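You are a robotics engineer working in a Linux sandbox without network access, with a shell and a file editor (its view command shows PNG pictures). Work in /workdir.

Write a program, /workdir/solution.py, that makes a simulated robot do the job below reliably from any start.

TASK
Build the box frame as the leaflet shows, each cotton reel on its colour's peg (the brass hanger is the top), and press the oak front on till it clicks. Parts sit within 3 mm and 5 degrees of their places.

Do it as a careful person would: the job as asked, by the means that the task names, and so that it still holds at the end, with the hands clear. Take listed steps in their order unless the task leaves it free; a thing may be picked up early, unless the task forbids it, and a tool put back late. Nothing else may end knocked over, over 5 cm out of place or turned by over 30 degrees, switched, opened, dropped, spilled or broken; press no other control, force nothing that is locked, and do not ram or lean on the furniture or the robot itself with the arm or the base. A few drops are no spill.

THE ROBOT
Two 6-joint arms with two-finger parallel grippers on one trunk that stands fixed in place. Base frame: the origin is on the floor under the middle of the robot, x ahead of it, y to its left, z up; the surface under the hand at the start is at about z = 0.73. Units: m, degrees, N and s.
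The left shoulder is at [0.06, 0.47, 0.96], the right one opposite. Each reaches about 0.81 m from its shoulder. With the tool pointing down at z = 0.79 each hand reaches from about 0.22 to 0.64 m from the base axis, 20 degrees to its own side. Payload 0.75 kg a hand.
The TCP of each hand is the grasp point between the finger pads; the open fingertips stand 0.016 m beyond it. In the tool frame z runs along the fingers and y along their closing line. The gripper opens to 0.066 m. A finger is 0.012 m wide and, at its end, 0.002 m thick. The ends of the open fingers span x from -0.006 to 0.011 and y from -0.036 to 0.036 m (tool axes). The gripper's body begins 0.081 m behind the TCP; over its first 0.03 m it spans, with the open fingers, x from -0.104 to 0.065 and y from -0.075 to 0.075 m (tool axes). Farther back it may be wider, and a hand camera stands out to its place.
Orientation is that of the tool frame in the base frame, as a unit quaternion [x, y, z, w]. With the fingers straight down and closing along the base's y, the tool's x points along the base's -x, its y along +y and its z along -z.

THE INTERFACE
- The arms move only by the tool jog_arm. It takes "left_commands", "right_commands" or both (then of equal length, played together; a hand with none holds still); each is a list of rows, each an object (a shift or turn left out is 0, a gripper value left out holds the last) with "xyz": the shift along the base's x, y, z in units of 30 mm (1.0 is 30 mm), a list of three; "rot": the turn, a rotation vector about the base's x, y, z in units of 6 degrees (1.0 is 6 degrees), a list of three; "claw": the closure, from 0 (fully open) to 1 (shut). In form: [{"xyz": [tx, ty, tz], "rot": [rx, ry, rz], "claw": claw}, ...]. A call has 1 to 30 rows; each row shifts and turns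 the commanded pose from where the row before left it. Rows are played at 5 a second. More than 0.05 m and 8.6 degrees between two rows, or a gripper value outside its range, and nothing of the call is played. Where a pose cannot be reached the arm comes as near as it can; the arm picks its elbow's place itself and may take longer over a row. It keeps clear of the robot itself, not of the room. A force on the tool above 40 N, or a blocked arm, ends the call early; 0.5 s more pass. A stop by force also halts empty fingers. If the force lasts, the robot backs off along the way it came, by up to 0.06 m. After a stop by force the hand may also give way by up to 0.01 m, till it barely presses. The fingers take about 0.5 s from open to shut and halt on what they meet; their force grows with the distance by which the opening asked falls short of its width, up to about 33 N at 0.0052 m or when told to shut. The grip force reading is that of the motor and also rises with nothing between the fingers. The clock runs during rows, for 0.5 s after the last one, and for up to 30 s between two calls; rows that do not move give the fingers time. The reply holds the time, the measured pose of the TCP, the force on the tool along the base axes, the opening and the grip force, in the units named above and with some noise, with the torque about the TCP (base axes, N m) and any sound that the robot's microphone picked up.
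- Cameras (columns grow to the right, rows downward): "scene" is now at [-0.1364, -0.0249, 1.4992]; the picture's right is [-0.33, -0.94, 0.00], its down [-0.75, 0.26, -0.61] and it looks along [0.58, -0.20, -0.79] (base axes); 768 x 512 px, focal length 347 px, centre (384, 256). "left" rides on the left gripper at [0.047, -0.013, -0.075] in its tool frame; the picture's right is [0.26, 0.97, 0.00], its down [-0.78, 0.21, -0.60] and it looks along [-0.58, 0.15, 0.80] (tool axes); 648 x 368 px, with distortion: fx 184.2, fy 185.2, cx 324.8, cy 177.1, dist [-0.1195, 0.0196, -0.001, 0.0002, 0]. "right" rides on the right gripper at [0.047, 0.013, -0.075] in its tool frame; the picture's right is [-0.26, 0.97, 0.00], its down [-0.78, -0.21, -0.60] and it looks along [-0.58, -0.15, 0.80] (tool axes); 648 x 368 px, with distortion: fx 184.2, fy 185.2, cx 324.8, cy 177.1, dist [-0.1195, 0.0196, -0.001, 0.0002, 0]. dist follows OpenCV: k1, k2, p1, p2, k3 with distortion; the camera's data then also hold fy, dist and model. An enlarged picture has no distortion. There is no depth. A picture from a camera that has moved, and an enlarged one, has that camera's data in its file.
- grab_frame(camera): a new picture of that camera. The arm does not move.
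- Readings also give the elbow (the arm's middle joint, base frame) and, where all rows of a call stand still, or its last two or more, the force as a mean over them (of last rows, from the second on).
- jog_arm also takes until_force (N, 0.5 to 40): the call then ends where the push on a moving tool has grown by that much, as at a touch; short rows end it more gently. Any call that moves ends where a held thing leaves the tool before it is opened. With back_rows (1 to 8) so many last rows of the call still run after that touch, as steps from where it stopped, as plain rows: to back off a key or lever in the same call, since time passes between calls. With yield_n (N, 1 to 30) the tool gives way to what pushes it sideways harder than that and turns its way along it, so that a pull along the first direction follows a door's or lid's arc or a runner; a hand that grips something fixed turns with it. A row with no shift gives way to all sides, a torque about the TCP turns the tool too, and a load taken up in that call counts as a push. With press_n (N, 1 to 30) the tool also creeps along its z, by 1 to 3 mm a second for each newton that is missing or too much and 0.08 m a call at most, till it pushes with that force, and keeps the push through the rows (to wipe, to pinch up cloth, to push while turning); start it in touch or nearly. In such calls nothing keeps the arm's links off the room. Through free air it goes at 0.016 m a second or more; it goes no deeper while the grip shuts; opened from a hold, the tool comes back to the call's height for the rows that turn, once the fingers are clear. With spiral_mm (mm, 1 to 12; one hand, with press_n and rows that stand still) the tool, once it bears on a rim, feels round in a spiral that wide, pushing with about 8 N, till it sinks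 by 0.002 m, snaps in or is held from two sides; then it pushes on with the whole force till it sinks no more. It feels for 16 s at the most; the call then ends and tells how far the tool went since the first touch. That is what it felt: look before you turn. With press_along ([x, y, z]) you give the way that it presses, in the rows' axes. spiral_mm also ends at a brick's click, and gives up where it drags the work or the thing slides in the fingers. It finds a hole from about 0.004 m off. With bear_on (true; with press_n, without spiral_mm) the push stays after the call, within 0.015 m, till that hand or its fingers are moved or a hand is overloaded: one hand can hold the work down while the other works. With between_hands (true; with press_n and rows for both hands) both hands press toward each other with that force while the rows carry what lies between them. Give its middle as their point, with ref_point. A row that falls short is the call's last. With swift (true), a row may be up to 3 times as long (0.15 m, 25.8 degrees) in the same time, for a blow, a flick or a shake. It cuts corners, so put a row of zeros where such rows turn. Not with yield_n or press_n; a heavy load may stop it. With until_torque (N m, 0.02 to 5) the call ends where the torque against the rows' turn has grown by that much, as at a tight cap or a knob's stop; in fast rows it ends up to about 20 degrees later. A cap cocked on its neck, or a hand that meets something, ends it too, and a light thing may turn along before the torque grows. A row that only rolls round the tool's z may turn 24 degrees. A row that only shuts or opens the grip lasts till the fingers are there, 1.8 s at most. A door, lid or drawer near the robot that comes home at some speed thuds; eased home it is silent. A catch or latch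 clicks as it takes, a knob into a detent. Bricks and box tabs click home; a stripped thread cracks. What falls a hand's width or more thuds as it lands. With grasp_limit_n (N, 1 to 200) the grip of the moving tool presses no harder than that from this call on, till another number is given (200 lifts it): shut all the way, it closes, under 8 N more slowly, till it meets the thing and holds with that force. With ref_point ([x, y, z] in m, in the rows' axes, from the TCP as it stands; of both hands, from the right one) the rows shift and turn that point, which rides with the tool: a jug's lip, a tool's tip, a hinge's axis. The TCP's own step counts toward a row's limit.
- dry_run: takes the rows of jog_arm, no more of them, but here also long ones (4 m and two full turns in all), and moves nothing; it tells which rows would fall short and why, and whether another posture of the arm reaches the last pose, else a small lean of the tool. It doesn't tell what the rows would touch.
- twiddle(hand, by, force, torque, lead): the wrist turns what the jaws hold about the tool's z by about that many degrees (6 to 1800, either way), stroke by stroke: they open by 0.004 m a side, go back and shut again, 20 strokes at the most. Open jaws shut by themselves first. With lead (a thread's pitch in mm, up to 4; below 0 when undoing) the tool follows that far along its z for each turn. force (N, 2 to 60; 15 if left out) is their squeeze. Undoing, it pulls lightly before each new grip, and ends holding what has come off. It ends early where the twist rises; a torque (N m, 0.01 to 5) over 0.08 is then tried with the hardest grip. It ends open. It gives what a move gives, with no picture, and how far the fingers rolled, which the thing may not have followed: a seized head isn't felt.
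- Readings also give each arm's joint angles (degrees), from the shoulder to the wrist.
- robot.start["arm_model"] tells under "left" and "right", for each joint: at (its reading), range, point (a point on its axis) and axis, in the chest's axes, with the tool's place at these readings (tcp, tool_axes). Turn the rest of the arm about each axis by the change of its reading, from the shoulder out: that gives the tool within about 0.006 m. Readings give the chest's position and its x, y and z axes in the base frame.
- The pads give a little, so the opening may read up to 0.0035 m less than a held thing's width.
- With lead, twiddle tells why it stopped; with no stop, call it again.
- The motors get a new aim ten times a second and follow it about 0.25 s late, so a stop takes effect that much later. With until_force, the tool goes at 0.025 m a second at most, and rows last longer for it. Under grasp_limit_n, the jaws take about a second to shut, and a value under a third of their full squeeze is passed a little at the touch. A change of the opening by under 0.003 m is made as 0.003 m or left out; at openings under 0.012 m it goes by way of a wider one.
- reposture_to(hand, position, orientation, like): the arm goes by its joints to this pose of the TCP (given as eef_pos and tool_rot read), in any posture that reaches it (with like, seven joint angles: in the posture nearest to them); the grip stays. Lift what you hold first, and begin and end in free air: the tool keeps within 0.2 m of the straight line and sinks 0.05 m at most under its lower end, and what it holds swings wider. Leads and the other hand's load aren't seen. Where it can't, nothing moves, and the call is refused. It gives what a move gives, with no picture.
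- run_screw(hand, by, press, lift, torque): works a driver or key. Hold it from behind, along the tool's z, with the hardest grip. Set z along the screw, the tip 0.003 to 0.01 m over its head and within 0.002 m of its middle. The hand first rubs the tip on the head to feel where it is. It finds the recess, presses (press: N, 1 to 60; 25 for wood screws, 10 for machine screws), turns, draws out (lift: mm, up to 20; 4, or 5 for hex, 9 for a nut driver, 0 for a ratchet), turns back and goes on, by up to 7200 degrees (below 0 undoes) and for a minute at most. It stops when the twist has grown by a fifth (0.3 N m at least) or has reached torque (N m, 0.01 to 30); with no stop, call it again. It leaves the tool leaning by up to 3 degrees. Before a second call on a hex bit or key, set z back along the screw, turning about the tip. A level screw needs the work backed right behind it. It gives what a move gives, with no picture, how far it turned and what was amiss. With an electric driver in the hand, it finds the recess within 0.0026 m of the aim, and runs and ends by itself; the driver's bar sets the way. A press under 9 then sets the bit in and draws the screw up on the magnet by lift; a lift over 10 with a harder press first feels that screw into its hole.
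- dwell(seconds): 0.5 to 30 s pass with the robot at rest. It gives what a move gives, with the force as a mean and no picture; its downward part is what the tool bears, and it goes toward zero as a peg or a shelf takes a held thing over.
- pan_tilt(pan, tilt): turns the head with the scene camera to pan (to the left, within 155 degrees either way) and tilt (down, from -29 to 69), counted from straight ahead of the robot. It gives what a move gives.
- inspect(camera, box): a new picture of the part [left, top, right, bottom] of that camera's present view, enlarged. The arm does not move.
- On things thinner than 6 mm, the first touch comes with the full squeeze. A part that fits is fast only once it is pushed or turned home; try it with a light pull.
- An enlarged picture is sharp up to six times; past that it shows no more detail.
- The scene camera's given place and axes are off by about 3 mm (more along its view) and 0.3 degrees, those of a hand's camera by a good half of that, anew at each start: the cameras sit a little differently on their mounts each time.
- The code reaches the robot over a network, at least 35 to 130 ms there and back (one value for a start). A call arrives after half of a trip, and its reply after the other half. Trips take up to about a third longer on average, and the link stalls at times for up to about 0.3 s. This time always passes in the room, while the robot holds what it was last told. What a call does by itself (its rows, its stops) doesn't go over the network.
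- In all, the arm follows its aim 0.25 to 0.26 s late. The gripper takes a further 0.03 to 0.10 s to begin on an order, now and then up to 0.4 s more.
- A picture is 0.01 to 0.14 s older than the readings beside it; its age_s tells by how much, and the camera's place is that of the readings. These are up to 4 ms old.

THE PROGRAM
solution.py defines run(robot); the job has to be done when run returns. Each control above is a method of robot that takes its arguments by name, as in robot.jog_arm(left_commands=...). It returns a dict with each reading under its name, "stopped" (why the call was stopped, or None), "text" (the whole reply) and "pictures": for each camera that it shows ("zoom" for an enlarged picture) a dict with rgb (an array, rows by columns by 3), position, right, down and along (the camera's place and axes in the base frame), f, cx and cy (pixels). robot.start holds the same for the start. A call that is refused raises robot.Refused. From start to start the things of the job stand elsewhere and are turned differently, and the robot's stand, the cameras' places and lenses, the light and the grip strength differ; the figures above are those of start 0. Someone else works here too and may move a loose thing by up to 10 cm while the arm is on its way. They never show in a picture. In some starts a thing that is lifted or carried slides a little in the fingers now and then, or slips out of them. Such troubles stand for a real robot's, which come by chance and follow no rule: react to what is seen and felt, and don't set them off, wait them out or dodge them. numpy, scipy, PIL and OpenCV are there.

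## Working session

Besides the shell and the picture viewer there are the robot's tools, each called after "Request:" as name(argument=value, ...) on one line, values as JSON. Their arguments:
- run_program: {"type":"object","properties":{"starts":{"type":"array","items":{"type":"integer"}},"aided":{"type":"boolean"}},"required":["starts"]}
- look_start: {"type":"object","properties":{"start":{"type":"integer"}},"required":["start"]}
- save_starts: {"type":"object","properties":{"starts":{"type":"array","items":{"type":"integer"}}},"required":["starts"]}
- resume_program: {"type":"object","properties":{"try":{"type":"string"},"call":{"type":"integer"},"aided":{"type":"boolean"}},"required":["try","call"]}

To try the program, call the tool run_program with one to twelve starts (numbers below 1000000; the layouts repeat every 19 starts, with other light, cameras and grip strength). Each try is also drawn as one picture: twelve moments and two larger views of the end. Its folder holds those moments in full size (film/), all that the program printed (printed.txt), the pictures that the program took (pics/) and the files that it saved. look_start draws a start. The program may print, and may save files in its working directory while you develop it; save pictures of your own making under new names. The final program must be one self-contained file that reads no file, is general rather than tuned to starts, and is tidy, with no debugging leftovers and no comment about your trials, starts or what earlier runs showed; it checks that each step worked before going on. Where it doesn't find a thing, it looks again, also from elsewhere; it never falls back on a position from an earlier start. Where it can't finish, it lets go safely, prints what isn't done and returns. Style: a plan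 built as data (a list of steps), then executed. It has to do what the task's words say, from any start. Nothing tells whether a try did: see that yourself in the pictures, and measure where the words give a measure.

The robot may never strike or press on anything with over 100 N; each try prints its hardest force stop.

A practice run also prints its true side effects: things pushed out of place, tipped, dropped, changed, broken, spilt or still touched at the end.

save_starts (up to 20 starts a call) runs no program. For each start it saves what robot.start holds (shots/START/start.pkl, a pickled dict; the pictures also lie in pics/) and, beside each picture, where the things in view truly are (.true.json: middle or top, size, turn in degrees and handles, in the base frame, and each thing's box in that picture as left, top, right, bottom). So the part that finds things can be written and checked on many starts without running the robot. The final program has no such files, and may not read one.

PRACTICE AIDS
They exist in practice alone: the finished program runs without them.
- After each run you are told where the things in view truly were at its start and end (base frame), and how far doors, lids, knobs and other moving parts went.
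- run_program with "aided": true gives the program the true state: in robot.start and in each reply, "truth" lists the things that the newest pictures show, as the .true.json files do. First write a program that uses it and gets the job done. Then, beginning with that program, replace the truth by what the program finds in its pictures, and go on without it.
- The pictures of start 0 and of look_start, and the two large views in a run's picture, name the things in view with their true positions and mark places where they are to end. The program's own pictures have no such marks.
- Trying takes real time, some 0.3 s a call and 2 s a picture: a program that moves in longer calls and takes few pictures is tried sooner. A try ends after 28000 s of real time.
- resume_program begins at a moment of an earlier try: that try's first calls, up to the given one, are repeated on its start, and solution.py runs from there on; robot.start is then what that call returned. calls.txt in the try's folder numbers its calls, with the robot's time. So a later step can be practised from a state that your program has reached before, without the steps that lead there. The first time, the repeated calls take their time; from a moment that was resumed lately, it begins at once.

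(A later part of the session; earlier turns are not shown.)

```bash
cd /workdir; ls; ls runs | tail -20; ls runs/053_start155; wc -l dev/*.py; grep -n "FALLEN\|TROUBLE\|Trouble\|lost" runs/053_start155/log.txt | head -40
```

```text
dev
ov
pics
runs
shots
solution.py
start0
045_start158
046_start154
047_start154
048_start154
049_start148
050_start148
051_start148
052_start148
053_start154
053_start155
053_start159
053_start160
053_start161
053_start162
053_start163
053_start164
053_start165
053_start166
053_start167
053_start168
calls.txt
film
film.png
log.txt
ov
pics
printed.txt
rec.pkl
solution.py
state
   171 dev/a_geom.py
   128 dev/b_solids.py
     4 dev/build.py
    23 dev/bundle.py
   104 dev/c_shapes.py
   186 dev/d_vision.py
   144 dev/e_finder.py
     5 dev/ed.py
    86 dev/f_belief.py
   162 dev/g_robot.py
    88 dev/h_kinds.py
   227 dev/i_bench.py
   203 dev/j_planner.py
   350 dev/k_worker.py
   286 dev/l_builder.py
    44 dev/m_plan.py
    13 dev/mont.py
    87 dev/par.py
    17 dev/refit.py
    42 dev/sim.py
   102 dev/tools.py
    43 dev/x_base.py
    32 dev/x_base2.py
    24 dev/x_cold.py
    27 dev/x_collect.py
    92 dev/x_dev.py
    15 dev/x_drop.py
    46 dev/x_f2.py
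    29 dev/x_f3.py
    16 dev/x_f4.py
    43 dev/x_front.py
    18 dev/x_inject.py
    14 dev/x_joint.py
    18 dev/x_knock.py
    20 dev/x_main.py
     3 dev/x_survey.py
  2912 total
58:[35] TROUBLE step 2 Lost the red reel is not where it was fit mount fetch pick_up take seize approach
61:[42] FALLEN red reel True [ 370.8 -554.8  743.2   -0.3    0.4   -5.2] []
566:[638] TROUBLE step 19 Lost the lower long divider is not where it was fit mount audit
570:[647] FALLEN lower long divider True [384.  -43.7 765.6 -10.3  -0.1  91. ] []
597:[676] TROUBLE step 19 Crowded the fingers cannot get at the left short divider g recover mount set_down fetch pick_up take seize approach
615:[708] FALLEN left short divider False [ 405.4   -9.   752.9   -7.3   -2.4 -176.1] []
616:[711] FALLEN left short divider False [ 405.4   -9.   752.9   -7.3   -2.4 -176.1] []
617:[714] FALLEN left short divider False [ 405.4   -9.1  753.    -7.3   -2.4 -176.1] []
618:[717] FALLEN left short divider True [ 380.5 -426.1  745.9    0.5   -0.1   60.4] []
625:[721] TROUBLE step 19 Lost the lower long divider is not where it was g recover mount fetch pick_up take seize approach
628:[728] FALLEN lower long divider True [ 397.9 -512.8  732.    92.7   -0.2   58.4] []
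629:[728] TROUBLE step 19 Crowded the fingers cannot get at the lower long divider g recover mount fetch g transfer
633:[737] TROUBLE step 19 Trouble the right arm was stopped: stopped in row 5 (right hand): the force on the tool passed its g recover make_room draw_clear slide follow advance send
635:[740] TROUBLE step 19 Crowded the fingers cannot get at the lower long divider g recover mount fetch g transfer
639:[749] TROUBLE step 19 Trouble the right arm was stopped: stopped in row 4 (right hand): the force on the tool passed its g recover make_room draw_clear slide follow advance send
641:[752] TROUBLE step 19 Crowded the fingers cannot get at the lower long divider g recover mount fetch g transfer
645:[761] TROUBLE step 19 Trouble the right arm was stopped: stopped in row 4 (right hand): the force on the tool passed its g recover make_room draw_clear slide follow advance send
647:[764] TROUBLE step 19 Crowded the fingers cannot get at the lower long divider g recover mount fetch g transfer
651:[779] FALLEN lower long divider True [ 412.1 -540.2  731.7  -92.7    0.1 -122.1] []
652:[779] TROUBLE step 19 Crowded the fingers cannot get at the lower long divider g recover mount fetch g transfer
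656:[794] FALLEN lower long divider False [ 412.2 -505.4  731.4  -92.1    0.  -122.2] []
657:[797] FALLEN lower long divider True [ 418.7 -524.3  732.1  -92.8    0.1 -121.7] []
658:[797] TROUBLE step 19 Crowded the fingers cannot get at the lower long divider g recover mount fetch g transfer
662:[812] FALLEN lower long divider True [ 405.2 -524.3  731.9  -92.7    0.1 -122. ] []
663:[812] TROUBLE step 19 Crowded the fingers cannot get at the lower long divider g recover mount fetch g transfer
667:[827] FALLEN lower long divider True [ 413.7 -497.4  731.9  -92.9    0.1 -121.9] []
668:[827] TROUBLE step 19 Crowded the fingers cannot get at the lower long divider g recover mount fetch g transfer
672:[842] FALLEN lower long divider True [ 409.7 -502.4  732.   -92.9    0.1 -122.1] []
```

```bash
cd /workdir; cat dev/l_builder.py
```

```text
# ---------------------------------------------------------------- the steps of the job

BOARD_TOP, STRIP_TOP, DRAW_HEIGHT = 10 * MM, 53 * MM, 63 * MM
COVERING_PLACES = [(x, y) for y in (-0.165, -0.18, -0.145, -0.2, -0.12, -0.22) for x in (0.42, 0.4, 0.38)]
RIM_SPOTS = [(110, y) for y in (-95, -48, 0, 48)] + [(x, 95) for x in (110, 55, 0, -55)]
PATIENCE = 15        # mishaps in one step; a vain search counts as five
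RACK_PLAY = loose((2, 0.4, 0.2), (0.5, 0.1, 0.3))


class Ramp:
    """The poses of the front while it is drawn onto the box from the right, its leading edge raised.

    Its rim gives the fingers too little hold to carry it level, so its trailing edge stays down.
    """

    def __init__(self, back):
        self.axes = max(headings(90), key=lambda A: (back.T @ A)[1, 0])
        self.length = 2 * np.abs(self.axes[:3, 0]) @ FRONT.body.high

    def at(self, way, height):
        """In the back's frame, with this way still to go and the leading edge at this height."""
        rise = np.clip(BOARD_TOP - way * height / self.length, 0, min(BOARD_TOP, height))
        slope = np.arcsin((height - rise) / self.length)
        trailing = pose((-self.length / 2 - way, 0, rise), (0, -slope, 0))
        return self.axes @ trailing @ shift(self.length / 2) @ inv(self.axes)

    def progress(self, T):
        """The way and the height of a pose in the back's frame."""
        trailing, leading = apply(inv(self.axes) @ T @ self.axes, [[-self.length / 2, 0, 0], [self.length / 2, 0, 0]])
        return -self.length / 2 - trailing[0], leading[2]

    def rests(self):
        """How the front may come to lie if it is let go on its way."""
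        return [self.at(way, height) for way in np.arange(0, self.length, 8 * MM) for height in (14 * MM, STRIP_TOP)
                if height == STRIP_TOP or not 10 * MM < way < self.length - 25 * MM]


class Builder(Handler):
    def __init__(self, robot, plan):
        super().__init__(robot)
        self.troubles = (Trouble, robot.Refused)
        self.steps = {self.bench.add(step.name, step.kind): step for step in plan if step.kind}
        self.parts, self.fitted = list(self.steps), []

    def carry_out(self, step):
        """Do a step; after a mishap, put things right and take it up again."""
        trouble, patience = None, PATIENCE
        while patience > 0:
            try:
                if trouble:
                    self.recover(trouble)
                step.action(self, self.bench.named(step.name), step)
                break
            except self.troubles as error:
                trouble, patience = error, patience - (5 if isinstance(error, Missing) else 1)
        else:
            raise trouble
        for thing in [self.bench.back, self.bench.rack, *self.parts]:
            thing.watched = True

    def free_hands(self):
        """Note what has slipped out of the hands, and take them off the work."""
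        bench = self.bench
        for arm in sorted(bench.arms, key=lambda arm: len(bench.load(arm))):
            for thing in bench.load(arm):
                arm.grip(0)
                if arm.width < EMPTY:
                    thing.pass_to(None)
                    thing.known = False
            if not self.is_resting(arm):
                if not bench.load(arm):
                    arm.grip(arm.width + 10 * MM)
                low = arm.T[2, 3] < TABLE + 0.14 or bench.load(arm)
                clear = shift(z=0.06) @ arm.T if low else arm.T @ shift(z=-0.05)
                if arm.posture_for(clear, 0) is not None:
                    arm.slide(clear, 0.007)
                self.rest(arm)

    def make_room(self, thing):
        """Take away a small loose part that a thing has come to lie against, or else draw the thing clear."""
        points = apply(thing.T, thing.kind.hull.probes)
        small = [part for part in self.parts if part.kind is not FRONT and part.carrier is not self.bench.back]
        for part in small:
            if part is not thing and clearance(points, [(part.kind.hull, part.T)]) < 10 * MM:
                return self.set_down(part)
        if thing in small and not thing.carrier:
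            if not any(self.planner.holds(arm, thing, [thing.T], REACH_IN) for arm in self.bench.arms):
                self.draw_clear(thing)

    def retrieve(self, part):
        """Find a small part again. It may be in its seat after all, or lean in the rack, where it is taken upright."""
        back, rack, seat = self.bench.back, self.bench.rack, self.steps[part].seat
        self.seek_fallen(part, [back.T @ seat])
        if min(misfit(part, back.T @ seat @ twin) for twin in part.kind.twins) < 5 * MM:
            part.put(seat, SEAT_PLAY, back)
        elif not part.is_reel and part.T[2, 2] > 0.95 and clearance(part.T[None, :3, 3], [(RACK.hull, rack.T)]) < 0.025:
            part.put(inv(rack.T) @ part.T @ turn(x=-np.arcsin(part.T[2, 1])), RACK_PLAY, rack)

    def recover(self, trouble):
        """Take the hands off the work, find what is lost, and put back what has come out of its seat."""
        bench = self.bench
        self.free_hands()
        if isinstance(trouble, Crowded):
            self.make_room(trouble.thing)
        if isinstance(trouble, Lost):
            trouble.thing.known = trouble.thing.watched = False
        for thing in [bench.back, bench.rack, *self.parts]:
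            if thing.known or not thing.placed:
                continue
            if thing.kind is FRONT:
                self.seek([thing], [thing.T] + [bench.back.T @ T for T in Ramp(bench.back).rests()])
            elif thing in self.parts:
                self.retrieve(thing)
            else:
                self.seek([thing], [thing.T])
        for part in self.fitted:
            self.mount(part)

    def give_up(self):
        """Put down whatever is held, and take the hands away."""
        for _ in range(3):
            with contextlib.suppress(*self.troubles):
                self.free_hands()
                self.empty_hands()
                return self.rest(*self.bench.arms)

    def survey(self, *_):
        bench = self.bench
        self.rest(*bench.arms)
        bench.aim_head()
        bench.find_wall(bench.chart(bench.head, 0.47, CHART_MIDDLES[0]))
        strips = [part for part in self.parts if any(part.kind is kind for kind in STRIPS)]
        for strip, y in zip(strips, RACK_SLOTS):
            strip.put(shift(0, y * MM, 6 * MM + strip.kind.body.high[2]), RACK_PLAY, bench.rack)
        self.seek([bench.back, bench.rack, *self.parts[::-1]])
        bench.brink = min(part.T[0, 3] for part in self.parts if part.is_reel)
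        self.rest(*bench.arms)
        bench.find(bench.leaflet, [bench.chart(bench.head, 0.75, y, 1.3) for y in CHART_MIDDLES])

    def gauge(self, *_):
        """Learn each arm's errors by looking at a big thing from a few sides."""
        bench = self.bench
        for arm, thing in ((bench.left, bench.rack), (bench.right, bench.back)):
            self.rest(bench.other(arm))
            toward = (thing.T[:3, 3] - SHOULDER[arm.side]) * [1, 1, 0]
            point = thing.T[:3, 3] - unit(toward) * max(0.04, norm(toward) - 0.5) + 0.15 * UP
            for turned in (0, -60, 60):
                self.travel(arm, pointing_down(point, np.arctan2(toward[1], toward[0]) + turned * DEG))
                if self.look(bench.head, thing) == [False]:
                    raise Lost(thing)
                self.look(arm.camera, thing, fingers=True)

    def mount(self, thing):
        """Put a part into its seat, unless it is there; what belongs over it is taken out first."""
        back, step = self.bench.back, self.steps[thing]
        if thing.carrier is back:
            return
        seats = [step.seat @ twin for twin in thing.kind.twins]
        self.empty_hands(thing)
        for later in self.parts[:self.parts.index(thing):-1]:
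            if later.carrier is back and later.kind is not thing.kind and not thing.is_reel:
                self.set_down(later)
        try:
            seat = seats[self.fetch(thing, [back.T @ seat for seat in seats])]
            arm = thing.carrier
            self.insert(thing, seat, step.entry)
        except Awkward:
            self.set_down(thing)
            self.audit()
            raise Lost(thing) from None
        self.confirm(arm, thing, seat)
        self.audit()

    def fit(self, thing, _):
        self.mount(thing)
        self.fitted.append(thing)

    def handles(self, *names):
        """Grasps of the back by parts that are seated on it."""
        return [g._replace(tool=part.local @ g.tool) for part in map(self.bench.named, names)
                for g in part.kind.grasps if g.cost < 1]

    def pull_in(self, back, _):
        """If there is room, slide the back by its middle reel to where both hands reach all over it."""
        (x, y), reel = back.T[:2, 3], self.bench.named("blue reel")
        self.audit(reel)
        if x > 0.44 or not -0.2 < y < 0:
            goals = [on_table(0.41, np.clip(y, -0.16, -0.04) + aside, yaw_of(back.T))
                     for aside in np.linspace(-0.06, 0.06, 7)]
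            with contextlib.suppress(Awkward):
                self.shove(back, goals, self.handles(reel.name), 0.025)
            self.audit(reel)

    def line_up(self, front, _):
        """Slide the front and the box until they lie side by side where the right hand works best."""
        back = self.bench.back
        ramp, scene = Ramp(back), self.planner.clutter(back, *self.parts)
        beside = ramp.at(ramp.length + 0.045, 0)
        both = np.vstack([BACK.hull.probes, apply(beside, FRONT.hull.probes)])
        place = max((on_table(x, y, yaw_of(back.T)) for x, y in COVERING_PLACES),
                    key=lambda T: clearance(apply(T, both), scene, 0.015))
        moves = [(front, [place @ beside @ twin for twin in FRONT.twins], FRONT.grasps),
                 (back, [place], self.handles("left short divider", "right short divider"))]
        self.rest(*self.bench.arms)
        self.audit(*(part for part in self.parts if part.is_reel))
        for move in moves if back.T[1, 3] > place[1, 3] else moves[::-1]:
            self.shove(*move)
        self.audit()

    def draw_on(self, front, _):
        """Draw the front over the box in short strokes, since it creeps out of the fingers, and lower it."""
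        back, arm = self.bench.back, self.bench.right
        ramp, self.bench.clicked = Ramp(back), False
        self.rest(self.bench.left)
        if front.T[:3, 0] @ back.T[:3, 0] < 0:
            front.put(front.T @ turn(z=np.pi), self.bench.doubt(front))
        handles = [g for g in FRONT.grasps if g.tool[:3, 3] @ ramp.axes[:3, 0] > 0.07]

        def tow(*stops):
            self.tow(front, hold, between(*[back.T @ ramp.at(*stop) for stop in stops]), back)

        for _ in range(8):
            for thing, seen in zip((back, front), self.look_round(arm, back, front)):
                if not seen:
                    raise Lost(thing)
            way, height = ramp.progress(inv(back.T) @ front.T)
            if misfit(front, back.T @ shift(z=BOARD_TOP + 2.5 * MM)) < 4.5 * MM:
                return
            stops = ((way, DRAW_HEIGHT), (0, DRAW_HEIGHT), (0, BOARD_TOP))
            hold = self.planner.escort(arm, front, [back.T @ ramp.at(*stop) for stop in stops], handles)
            if not hold.grasp:
                raise Trouble(f"the hand cannot draw the {front.name} all the way")
            self.seize(arm, front, hold.grasp)
            if way > ramp.length + 0.036:
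                way = ramp.length + 0.033
                tow((way, 0))
            tow((way, max(height, 0)), (way, DRAW_HEIGHT))
            end = max(way - 0.09, 0.065) if way > 0.08 else -2 * MM
            if end < 0 and misfit(front, back.T @ ramp.at(way, DRAW_HEIGHT)) > 1.5 * MM:
                tow((way - 4 * MM, DRAW_HEIGHT))
            tow(((way + end) / 2, DRAW_HEIGHT))
            tow((end, DRAW_HEIGHT))
            for height in [STRIP_TOP] if end > 0 else [40 * MM, 25 * MM, BOARD_TOP]:
                tow((max(end, -MM), height))
            self.let_go(arm, front)
        raise Trouble(f"the {front.name} does not drop over the rim of the back")

    def press(self, front, _):
        """Press on opposite spots of the oak rim with both hands, harder and harder, till it clicks."""
        bench = self.bench

        def hold(arm, x, y):
            tips = [grasp((x, y, 54), heading, lean, 0, (lean / 12) ** 2)
                    for heading in range(0, 360, 15) for lean in range(-40, 41, 8)]
            return [*self.planner.holds(arm, front, [front.T], 0, tips), Hold(np.inf, arm, tips[0], 0)][0]

        holds = min(([hold(arm, x, y), hold(bench.other(arm), -x, -y)] for x, y in RIM_SPOTS for arm in bench.arms),
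                    key=lambda pair: sum(h.cost + h.grasp.cost for h in pair))
        if max(h.cost for h in holds) == np.inf:
            raise Trouble(f"the hands cannot both reach the {front.name}")
        goals = {}
        for _, arm, g, _ in sorted(holds, key=lambda h: h.arm is bench.left):
            self.travel(arm, shift(z=0.03) @ front.T @ g.tool, 0)
            for height in (12 * MM, 4 * MM):
                self.look(arm.camera, front)
                arm.settle(shift(z=height) @ front.T @ g.tool, 1.5 * MM)
            goals[arm] = front.T @ g.tool
        unloaded = {arm: (arm.aim, arm.push) for arm in bench.arms}
        for _ in range(30):
            arm = min(bench.arms, key=lambda arm: arm.push - unloaded[arm][1])
            if bench.clicked or arm.push - unloaded[arm][1] > 20:
                break
            arm.slide(shift(z=arm.T[2, 3] - goals[arm][2, 3] - 3 * MM) @ goals[arm], 2 * MM)
        for arm in bench.arms:
            arm.send(np.linspace(arm.aim, unloaded[arm][0], 5))
        for arm in bench.arms:
            arm.slide(shift(z=0.05) @ arm.T)
        if not bench.clicked:
            self.draw_on(front, None)
            raise Trouble(f"the {front.name} does not click")

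    def check(self, front, step):
        self.rest(*self.bench.arms)
        self.confirm(self.bench.right, front, step.seat)
```

```bash
cd /workdir; cat dev/k_worker.py
```

```text
# ---------------------------------------------------------------- looking and handling

def pointing_down(point, heading=0.0, tilt=0.0):
    return pose(point, (0, 0, heading)) @ turn(x=tilt) @ turn(y=np.pi)


# An idle hand waits where its camera sees the work from the side.
REST = {"left": pointing_down((0.4, 0.3, 1.02), tilt=-38 * DEG),
        "right": pointing_down((0.4, -0.4, 1.02), tilt=38 * DEG)}
SEAT_PLAY = loose(0.4, 0.3)


def misfit(thing, T):
    """How far the worst corner of a thing is from where a pose would have it; a reel's spin doesn't count."""
    corners = thing.kind.hull.corners * ([0, 0, 1] if thing.is_reel else 1)
    return norm(apply(thing.T, corners) - apply(T, corners)).max()


class Handler:
    """The skills that the steps of the job are made of."""

    def __init__(self, robot):
        self.bench = Bench(robot)
        self.planner = Planner(self.bench)

    def travel(self, arm, T, opening=None):
        end = arm.reach(T)
        start = arm.run_up(end)
        arm.follow([*self.planner.route(arm, start), *np.linspace(start, end, 3)], opening=opening)

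    def is_resting(self, arm):
        return arm.is_at(REST[arm.side], 0.03)

    def rest(self, *arms):
        for arm in arms:
            if not self.is_resting(arm):
                self.travel(arm, REST[arm.side])

    def view(self, camera, middle, width):
        for arm in self.bench.arms:
            arm.drift()
        close = norm(camera.T[:3, 3] - middle) < 0.33
        return View(camera.enlarge(HAND_VIEW) if close else camera.enlarge_at(middle, width), camera)

    def view_of(self, camera, *things):
        corners = np.vstack([apply(thing.T, thing.kind.hull.corners) for thing in things])
        middle = (corners.min(0) + corners.max(0)) / 2
        return self.view(camera, middle, 2 * norm(corners - middle).max() + 0.1)

    def look(self, camera, *things, fingers=False):
        """Take a picture and learn from it; tells for each thing whether it was seen about where it should be."""
        view = self.view_of(camera, *things)
        if fingers:
            self.bench.observe_fingers(camera.carrier, view)
        return [self.bench.observe(thing, view) for thing in things]

    def look_round(self, arm, *things):
        """The same with three pictures: from the head, the idle hand and the working one."""
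        bench = self.bench
        views = [self.view_of(camera, *things) for camera in (bench.head, bench.other(arm).camera, arm.camera)]
        return [bench.observe(thing, *views) for thing in things]

    def glance(self, point):
        """Make sure that none of the loose things around a point has been moved."""
        bench = self.bench
        view = self.view(bench.head, point, 0.65)
        for thing in bench.load(None):
            if thing.watched and clearance(point[None], [(thing.kind.hull, thing.T)], 0.2) < 0.16:
                if bench.observe(thing, view) is False:
                    raise Lost(thing)

    def outlooks(self):
        """Bring the hands to rest, then one of them over each part of the table in turn; yields its camera."""
        bench = self.bench
        self.rest(*bench.arms)
        for arm in bench.arms:
            if not bench.load(arm) and arm.width < 0.9 * FULL_OPENING:
                arm.grip(FULL_OPENING)
        yield bench.right.camera
        for arm, y in zip((bench.right, bench.right, bench.left), CHART_MIDDLES):
            self.rest(bench.other(arm))
            self.travel(arm, pointing_down((0.33, y, 1.06)) @ turn(y=10 * DEG))
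            yield arm.camera

    def seek(self, things, hints=()):
        """Find things that stand on the table, or at one of the poses given as hints."""
        for hand in self.outlooks():
            for camera in (self.bench.head, hand):
                charts = [self.bench.chart(camera, 0.47, y) for y in CHART_MIDDLES]
                for thing in things:
                    if not thing.known:
                        self.bench.find(thing, charts, hints)
                if all(thing.known for thing in things):
                    return
        raise Missing(next(thing for thing in things if not thing.known))

    def seek_fallen(self, thing, hints):
        """Find a small part that may lie any way, beginning where it was last."""
        bench = self.bench
        places = [thing.T[:2, 3]] + [(0.45, y) for y in sorted(CHART_MIDDLES, key=lambda y: abs(y - thing.T[1, 3]))]
        for _ in self.outlooks():
            for x, y in places:
                cameras = (bench.head, bench.left.camera, bench.right.camera)
                bench.find_fallen(thing, [bench.chart(camera, x, y, 0.7) for camera in cameras], hints)
                if thing.known:
                    return
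        raise Missing(thing)

    def approach(self, arm, thing, g):
        """Bring the open fingers round a thing: from above, or along the fingers if the other hand holds it."""
        bench = self.bench
        held = thing.carrier in bench.arms
        holder = [thing.carrier] if thing.carrier and not held else []

        def goal(distance):
            tool = thing.T @ g.tool
            return tool @ shift(*distance * (-UP if held else unit(tool[2, :3] * [1, 0, 1])))

        hand = apply(goal(0), hand_body(round((g.width + REACH_IN) / MM)).probes)
        cramped = not held and clearance(hand, self.planner.clutter(thing)) < 0.5 * MM
        self.travel(arm, goal(0.05), g.width + (SQUEEZE_IN if cramped else REACH_IN))
        if not held:
            self.glance(goal(0)[:3, 3])
        for within in (2 * MM, 1.2 * MM):
            seen = self.look(arm.camera, *holder, thing, fingers=True)
            if not seen[-1]:
                from_afar, = self.look(bench.head, thing)
                if not (held or from_afar or from_afar is None and seen[0]):
                    raise Lost(thing if seen[0] else [*holder, thing][0])
            arm.settle(goal(0.025), within)
        for distance in [0] if held else [12 * MM, 0]:
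            arm.slide(goal(distance), 0.006)
            if not held and arm.T[2, 3] > goal(distance + 5 * MM)[2, 3]:
                raise Crowded(thing)
        if not arm.is_at(goal(0), 1.5 * MM) or arm.T[2, 3] > goal(1.5 * MM)[2, 3]:
            arm.slide(goal(0), 0.003)

    def seize(self, arm, thing, g):
        self.approach(arm, thing, g)
        arm.grip(0)
        if not max(g.width - 4.5 * MM, EMPTY) < arm.width < g.width + 3 * MM:
            raise Trouble(f"the fingers missed the {thing.name}") if thing.carrier in self.bench.arms else Lost(thing)

    def take(self, arm, thing, g):
        """Seize a thing. It then rides in this hand, centred and squared by the fingers."""
        self.seize(arm, thing, g)
        thing.pass_to(arm)
        local = thing.local
        if thing.is_reel and abs(g.tool[2, 1]) < 0.5:
            across = unit(np.cross(local[:3, 2], np.cross([0, 1, 0], local[:3, 2])))
        else:
            across = local[:3, :3] @ g.tool[:3, 1]
        tip = shift(*FINGERTIP - 6 * MM * UP)
        local = tip @ pose(turn=np.cross(across, [0, 1, 0])) @ inv(tip) @ local
        thing.local = shift(y=-local[1, 3]) @ local
        axes = self.bench.grip_axes(thing)
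        rows = np.zeros((6, len(self.bench.belief.spread)))
        rows[:, thing.slot] = axes @ np.diag([1, 0, 1, 0, 1, 0]) @ np.linalg.inv(axes)
        self.bench.belief.recast(thing.slot, rows, axes @ loose((0.7, 0.25, 0.7), (1.5, 1.0, 0.3)))

    def is_on_table(self, thing):
        """Whether a thing still stands on the table, if perhaps a little aside."""
        bench = self.bench
        if self.look(bench.head, thing) == [False]:
            undo = bench.belief.snapshot()
            bench.find(thing, [bench.chart(bench.head, *thing.T[:2, 3])])
            if any(self.look(arm.camera, thing) == [False] for arm in bench.arms):
                undo()
                return False
        return True

    def pick_up(self, arm, thing, g):
        """Take a thing and raise it. If it jams in the rack and takes that along, both are put down again."""
        rack, source = self.bench.rack, thing.carrier
        self.take(arm, thing, g)
        low = arm.T
        arm.slide(shift(z=0.055) @ low, 0.007)
        if source is rack and not self.is_on_table(rack):
            self.lower(arm, low)
            self.let_go(arm, thing)
            thing.known = False
            raise Lost(rack)

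    def hand_over(self, thing, T, hold):
        giver = thing.carrier
        self.rest(hold.arm)
        self.travel(giver, T @ inv(thing.local))
        self.look_round(giver, thing)
        if misfit(thing, T) > 12 * MM:
            giver.slide(T @ inv(thing.local))
            self.look_round(giver, thing)
        self.take(hold.arm, thing, hold.grasp)
        giver.grip(giver.width + 20 * MM)
        giver.slide(giver.T @ shift(z=-0.05))
        self.rest(giver)

    def fetch(self, thing, goals):
        """Get a thing into a hand that can bring it to one of the goals; returns which goal that is."""
        first, meeting, last = self.planner.transfer(thing, goals)
        if thing.carrier is not first.arm:
            self.rest(self.bench.other(first.arm))
            self.pick_up(first.arm, thing, first.grasp)
        if meeting is not None:
            self.hand_over(thing, meeting, last)
        return last.choice

    def lower(self, arm, goal):
        """Go straight down to a pose in short steps. Returns the height that is left when something stops it."""
        lag = 0
        while True:
            gap = arm.T[2, 3] - goal[2, 3]
            if gap < -0.5 * MM or lag > (2 * MM if gap < 0.8 * MM else 7 * MM):
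                return gap
            step = min(9 * MM - lag, gap + 3 * MM)
            arm.slide(shift(z=-step) @ arm.T, 3 * MM)
            lag = max(0, lag + step - (gap - arm.T[2, 3] + goal[2, 3]) - 0.3 * MM)

    def let_go(self, arm, thing):
        """Open as wide as there is room for, and rise."""
        scene = self.planner.obstacles(thing)

        def room(spare):
            hand = hand_body(round((arm.width + spare) / MM))
            return min(spare / 2, clearance(apply(arm.T, hand.probes), scene) + MM)

        thing.pass_to(None)
        arm.grip(max(arm.width + max(np.arange(6, 21, 2) * MM, key=room), 12.5 * MM))
        arm.slide(shift(z=0.06) @ arm.T, 0.007)

    def set_down(self, thing):
        """Put a thing on a free spot of the table, upright if the hands can do that."""
        for rest in [thing.kind.rests[0], *thing.kind.makeshifts]:
            spots = self.planner.spots(thing, rest)
            with contextlib.suppress(Awkward):
                spot = spots[self.fetch(thing, spots)]
                break
        else:
            raise Trouble(f"the {thing.name} can be put nowhere")
        arm = thing.carrier
        self.travel(arm, shift(z=0.04) @ spot @ inv(thing.local))
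        self.look_round(arm, thing)
        arm.slide(shift(z=0.015) @ spot @ inv(thing.local))
        self.lower(arm, spot @ inv(thing.local))
        self.let_go(arm, thing)

    def draw_clear(self, thing):
        """Put the fingertips on a thing that lies too close to another to be taken, and draw it away."""
        bench, scene, points = self.bench, self.planner.clutter(thing), apply(thing.T, thing.kind.hull.probes)
        ways = [0.035 * T[:3, 0] for T in headings(15) if T[0, 0] > -0.1 or points[:, 0].min() > bench.brink + 0.02]
        way = max(ways, key=lambda way: sum(clearance(points + share * way, scene, 0.08) for share in (0.3, 1)))
        above = thing.T[:3, 3] + 0.1 * UP
        top = (above - cast(above, -UP[None], [(thing.kind.hull, thing.T)])[0] * UP) / MM
        tips = [grasp(top, heading, lean, 0, 0) for heading in range(0, 360, 30) for lean in (-25, 0, 25)]
        tips = [g._replace(tool=inv(thing.T) @ g.tool) for g in tips]
        holds = [self.planner.escort(arm, thing, [shift(*way) @ thing.T], tips) for arm in bench.arms
                 if not bench.load(arm)]
        _, arm, g, _ = min(holds, key=lambda hold: hold.cost)
        if g:
            self.travel(arm, shift(z=0.04) @ thing.T @ g.tool, 0)
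            self.look_round(arm, thing)
            arm.slide(shift(z=0.012) @ thing.T @ g.tool, 0.006)
            self.lower(arm, shift(z=-MM) @ thing.T @ g.tool)
            arm.slide(shift(*way - 4 * MM * UP) @ arm.T, 0.004)
            arm.slide(shift(z=0.06) @ arm.T, 0.007)
            thing.local = shift(*way) @ thing.local

    def empty_hands(self, *but):
        for arm in self.bench.arms:
            for thing in self.bench.load(arm):
                if thing not in but:
                    self.set_down(thing)

    def insert(self, thing, seat, entry):
        """Put a held thing into its seat on the back; entry is the height over the seat where it first fits in."""
        back, arm = self.bench.back, thing.carrier

        def goal(height):
            return back.T @ shift(z=height) @ seat @ inv(thing.local)

        self.travel(arm, goal(max(entry + 0.02, 0.045)))
        if not self.look_round(arm, back, thing)[0]:
            raise Lost(back)
        for _ in range(4):
            arm.settle(goal(entry + 5 * MM), 2 * MM)
            self.look_round(arm, back, thing)
            arm.settle(goal(entry + 4 * MM))
            left = self.lower(arm, goal(0))
            back.blur(flat(1, 0.4, back.T))
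            if left < 4 * MM:
                return self.let_go(arm, thing)
            arm.slide(shift(z=max(entry - left, 0) + 0.02) @ arm.T, 0.007)
            thing.blur(self.bench.doubt(thing) / 3)
        raise Awkward(f"the {thing.name} does not go in")

    def confirm(self, arm, thing, seat):
        """See that a thing sits in its seat; from then on it counts as a part of the back."""
        back = self.bench.back
        thing.put(seat, loose(0.6, 0.5), back)
        thing.pass_to(None)
        if not self.look_round(arm, back, thing)[1]:
            raise Lost(thing)
        sunk = min(0, (thing.T - back.T @ seat)[2, 3])
        if misfit(thing, shift(z=sunk) @ back.T @ seat) > 4 * MM:
            raise Trouble(f"the {thing.name} sits badly")
        thing.put(seat, SEAT_PLAY, back)

    def audit(self, *reels):
        """See that no strip, and none of these reels, has come out of the back."""
        bench = self.bench
        things = [bench.back, *(part for part in [*bench.riders(bench.back), *reels] if part.watched)]
        undo = bench.belief.snapshot()
        seen = self.look_round(bench.right, *things) if things[1:] else []
        undo()
        if False in seen:
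            raise Lost(things[seen.index(False)])

    def tow(self, thing, hold, path, *landmarks):
        """Lead a seized thing, which still bears on what is under it, along a path and see where it has got to."""
        arm, tip = hold.arm, shift(*FINGERTIP)
        meant = hold.grasp.tool @ tip
        grip = nudged(meant, step_between(meant, inv(thing.T) @ arm.T @ tip) * [1, 1, 0, 0, 0, 1]) @ inv(tip)
        try:
            arm.follow([arm.reach(T @ grip) for T in path], 0.008)
        finally:
            lag, T = min((((arm.T - T @ grip)[:3, 3], T) for T in [thing.T, *path]), key=lambda item: norm(item[0]))
            thing.local = shift(*lag[:2]) @ T
            thing.blur(self.bench.doubt(thing) * 0.6)
        for camera in (self.bench.head, self.bench.other(arm).camera):
            self.look(camera, *landmarks, thing)

    def shove(self, thing, goals, grasps, within=10 * MM):
        """Slide a thing over the table to one of the goals; gently at first, since sticking joints raise the hand."""
        for _ in range(4):
            if min(misfit(thing, goal) for goal in goals) < within:
                return
            hold, path = self.planner.haul(thing, goals, grasps)
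            self.rest(self.bench.other(hold.arm))
            self.seize(hold.arm, thing, hold.grasp)
            for T in between(*path[:2], pitch=7 * MM)[1:]:
                self.tow(thing, hold, [T])
            for first in range(2, len(path), 4):
                self.tow(thing, hold, path[first:first + 4])
            if misfit(thing, path[-1]) > 0.4 * within:
                self.tow(thing, hold, path[-1:])
            self.let_go(hold.arm, thing)
            if not self.look(self.bench.head, thing)[0]:
                raise Lost(thing)
        raise Trouble(f"the {thing.name} does not slide where it should")
```

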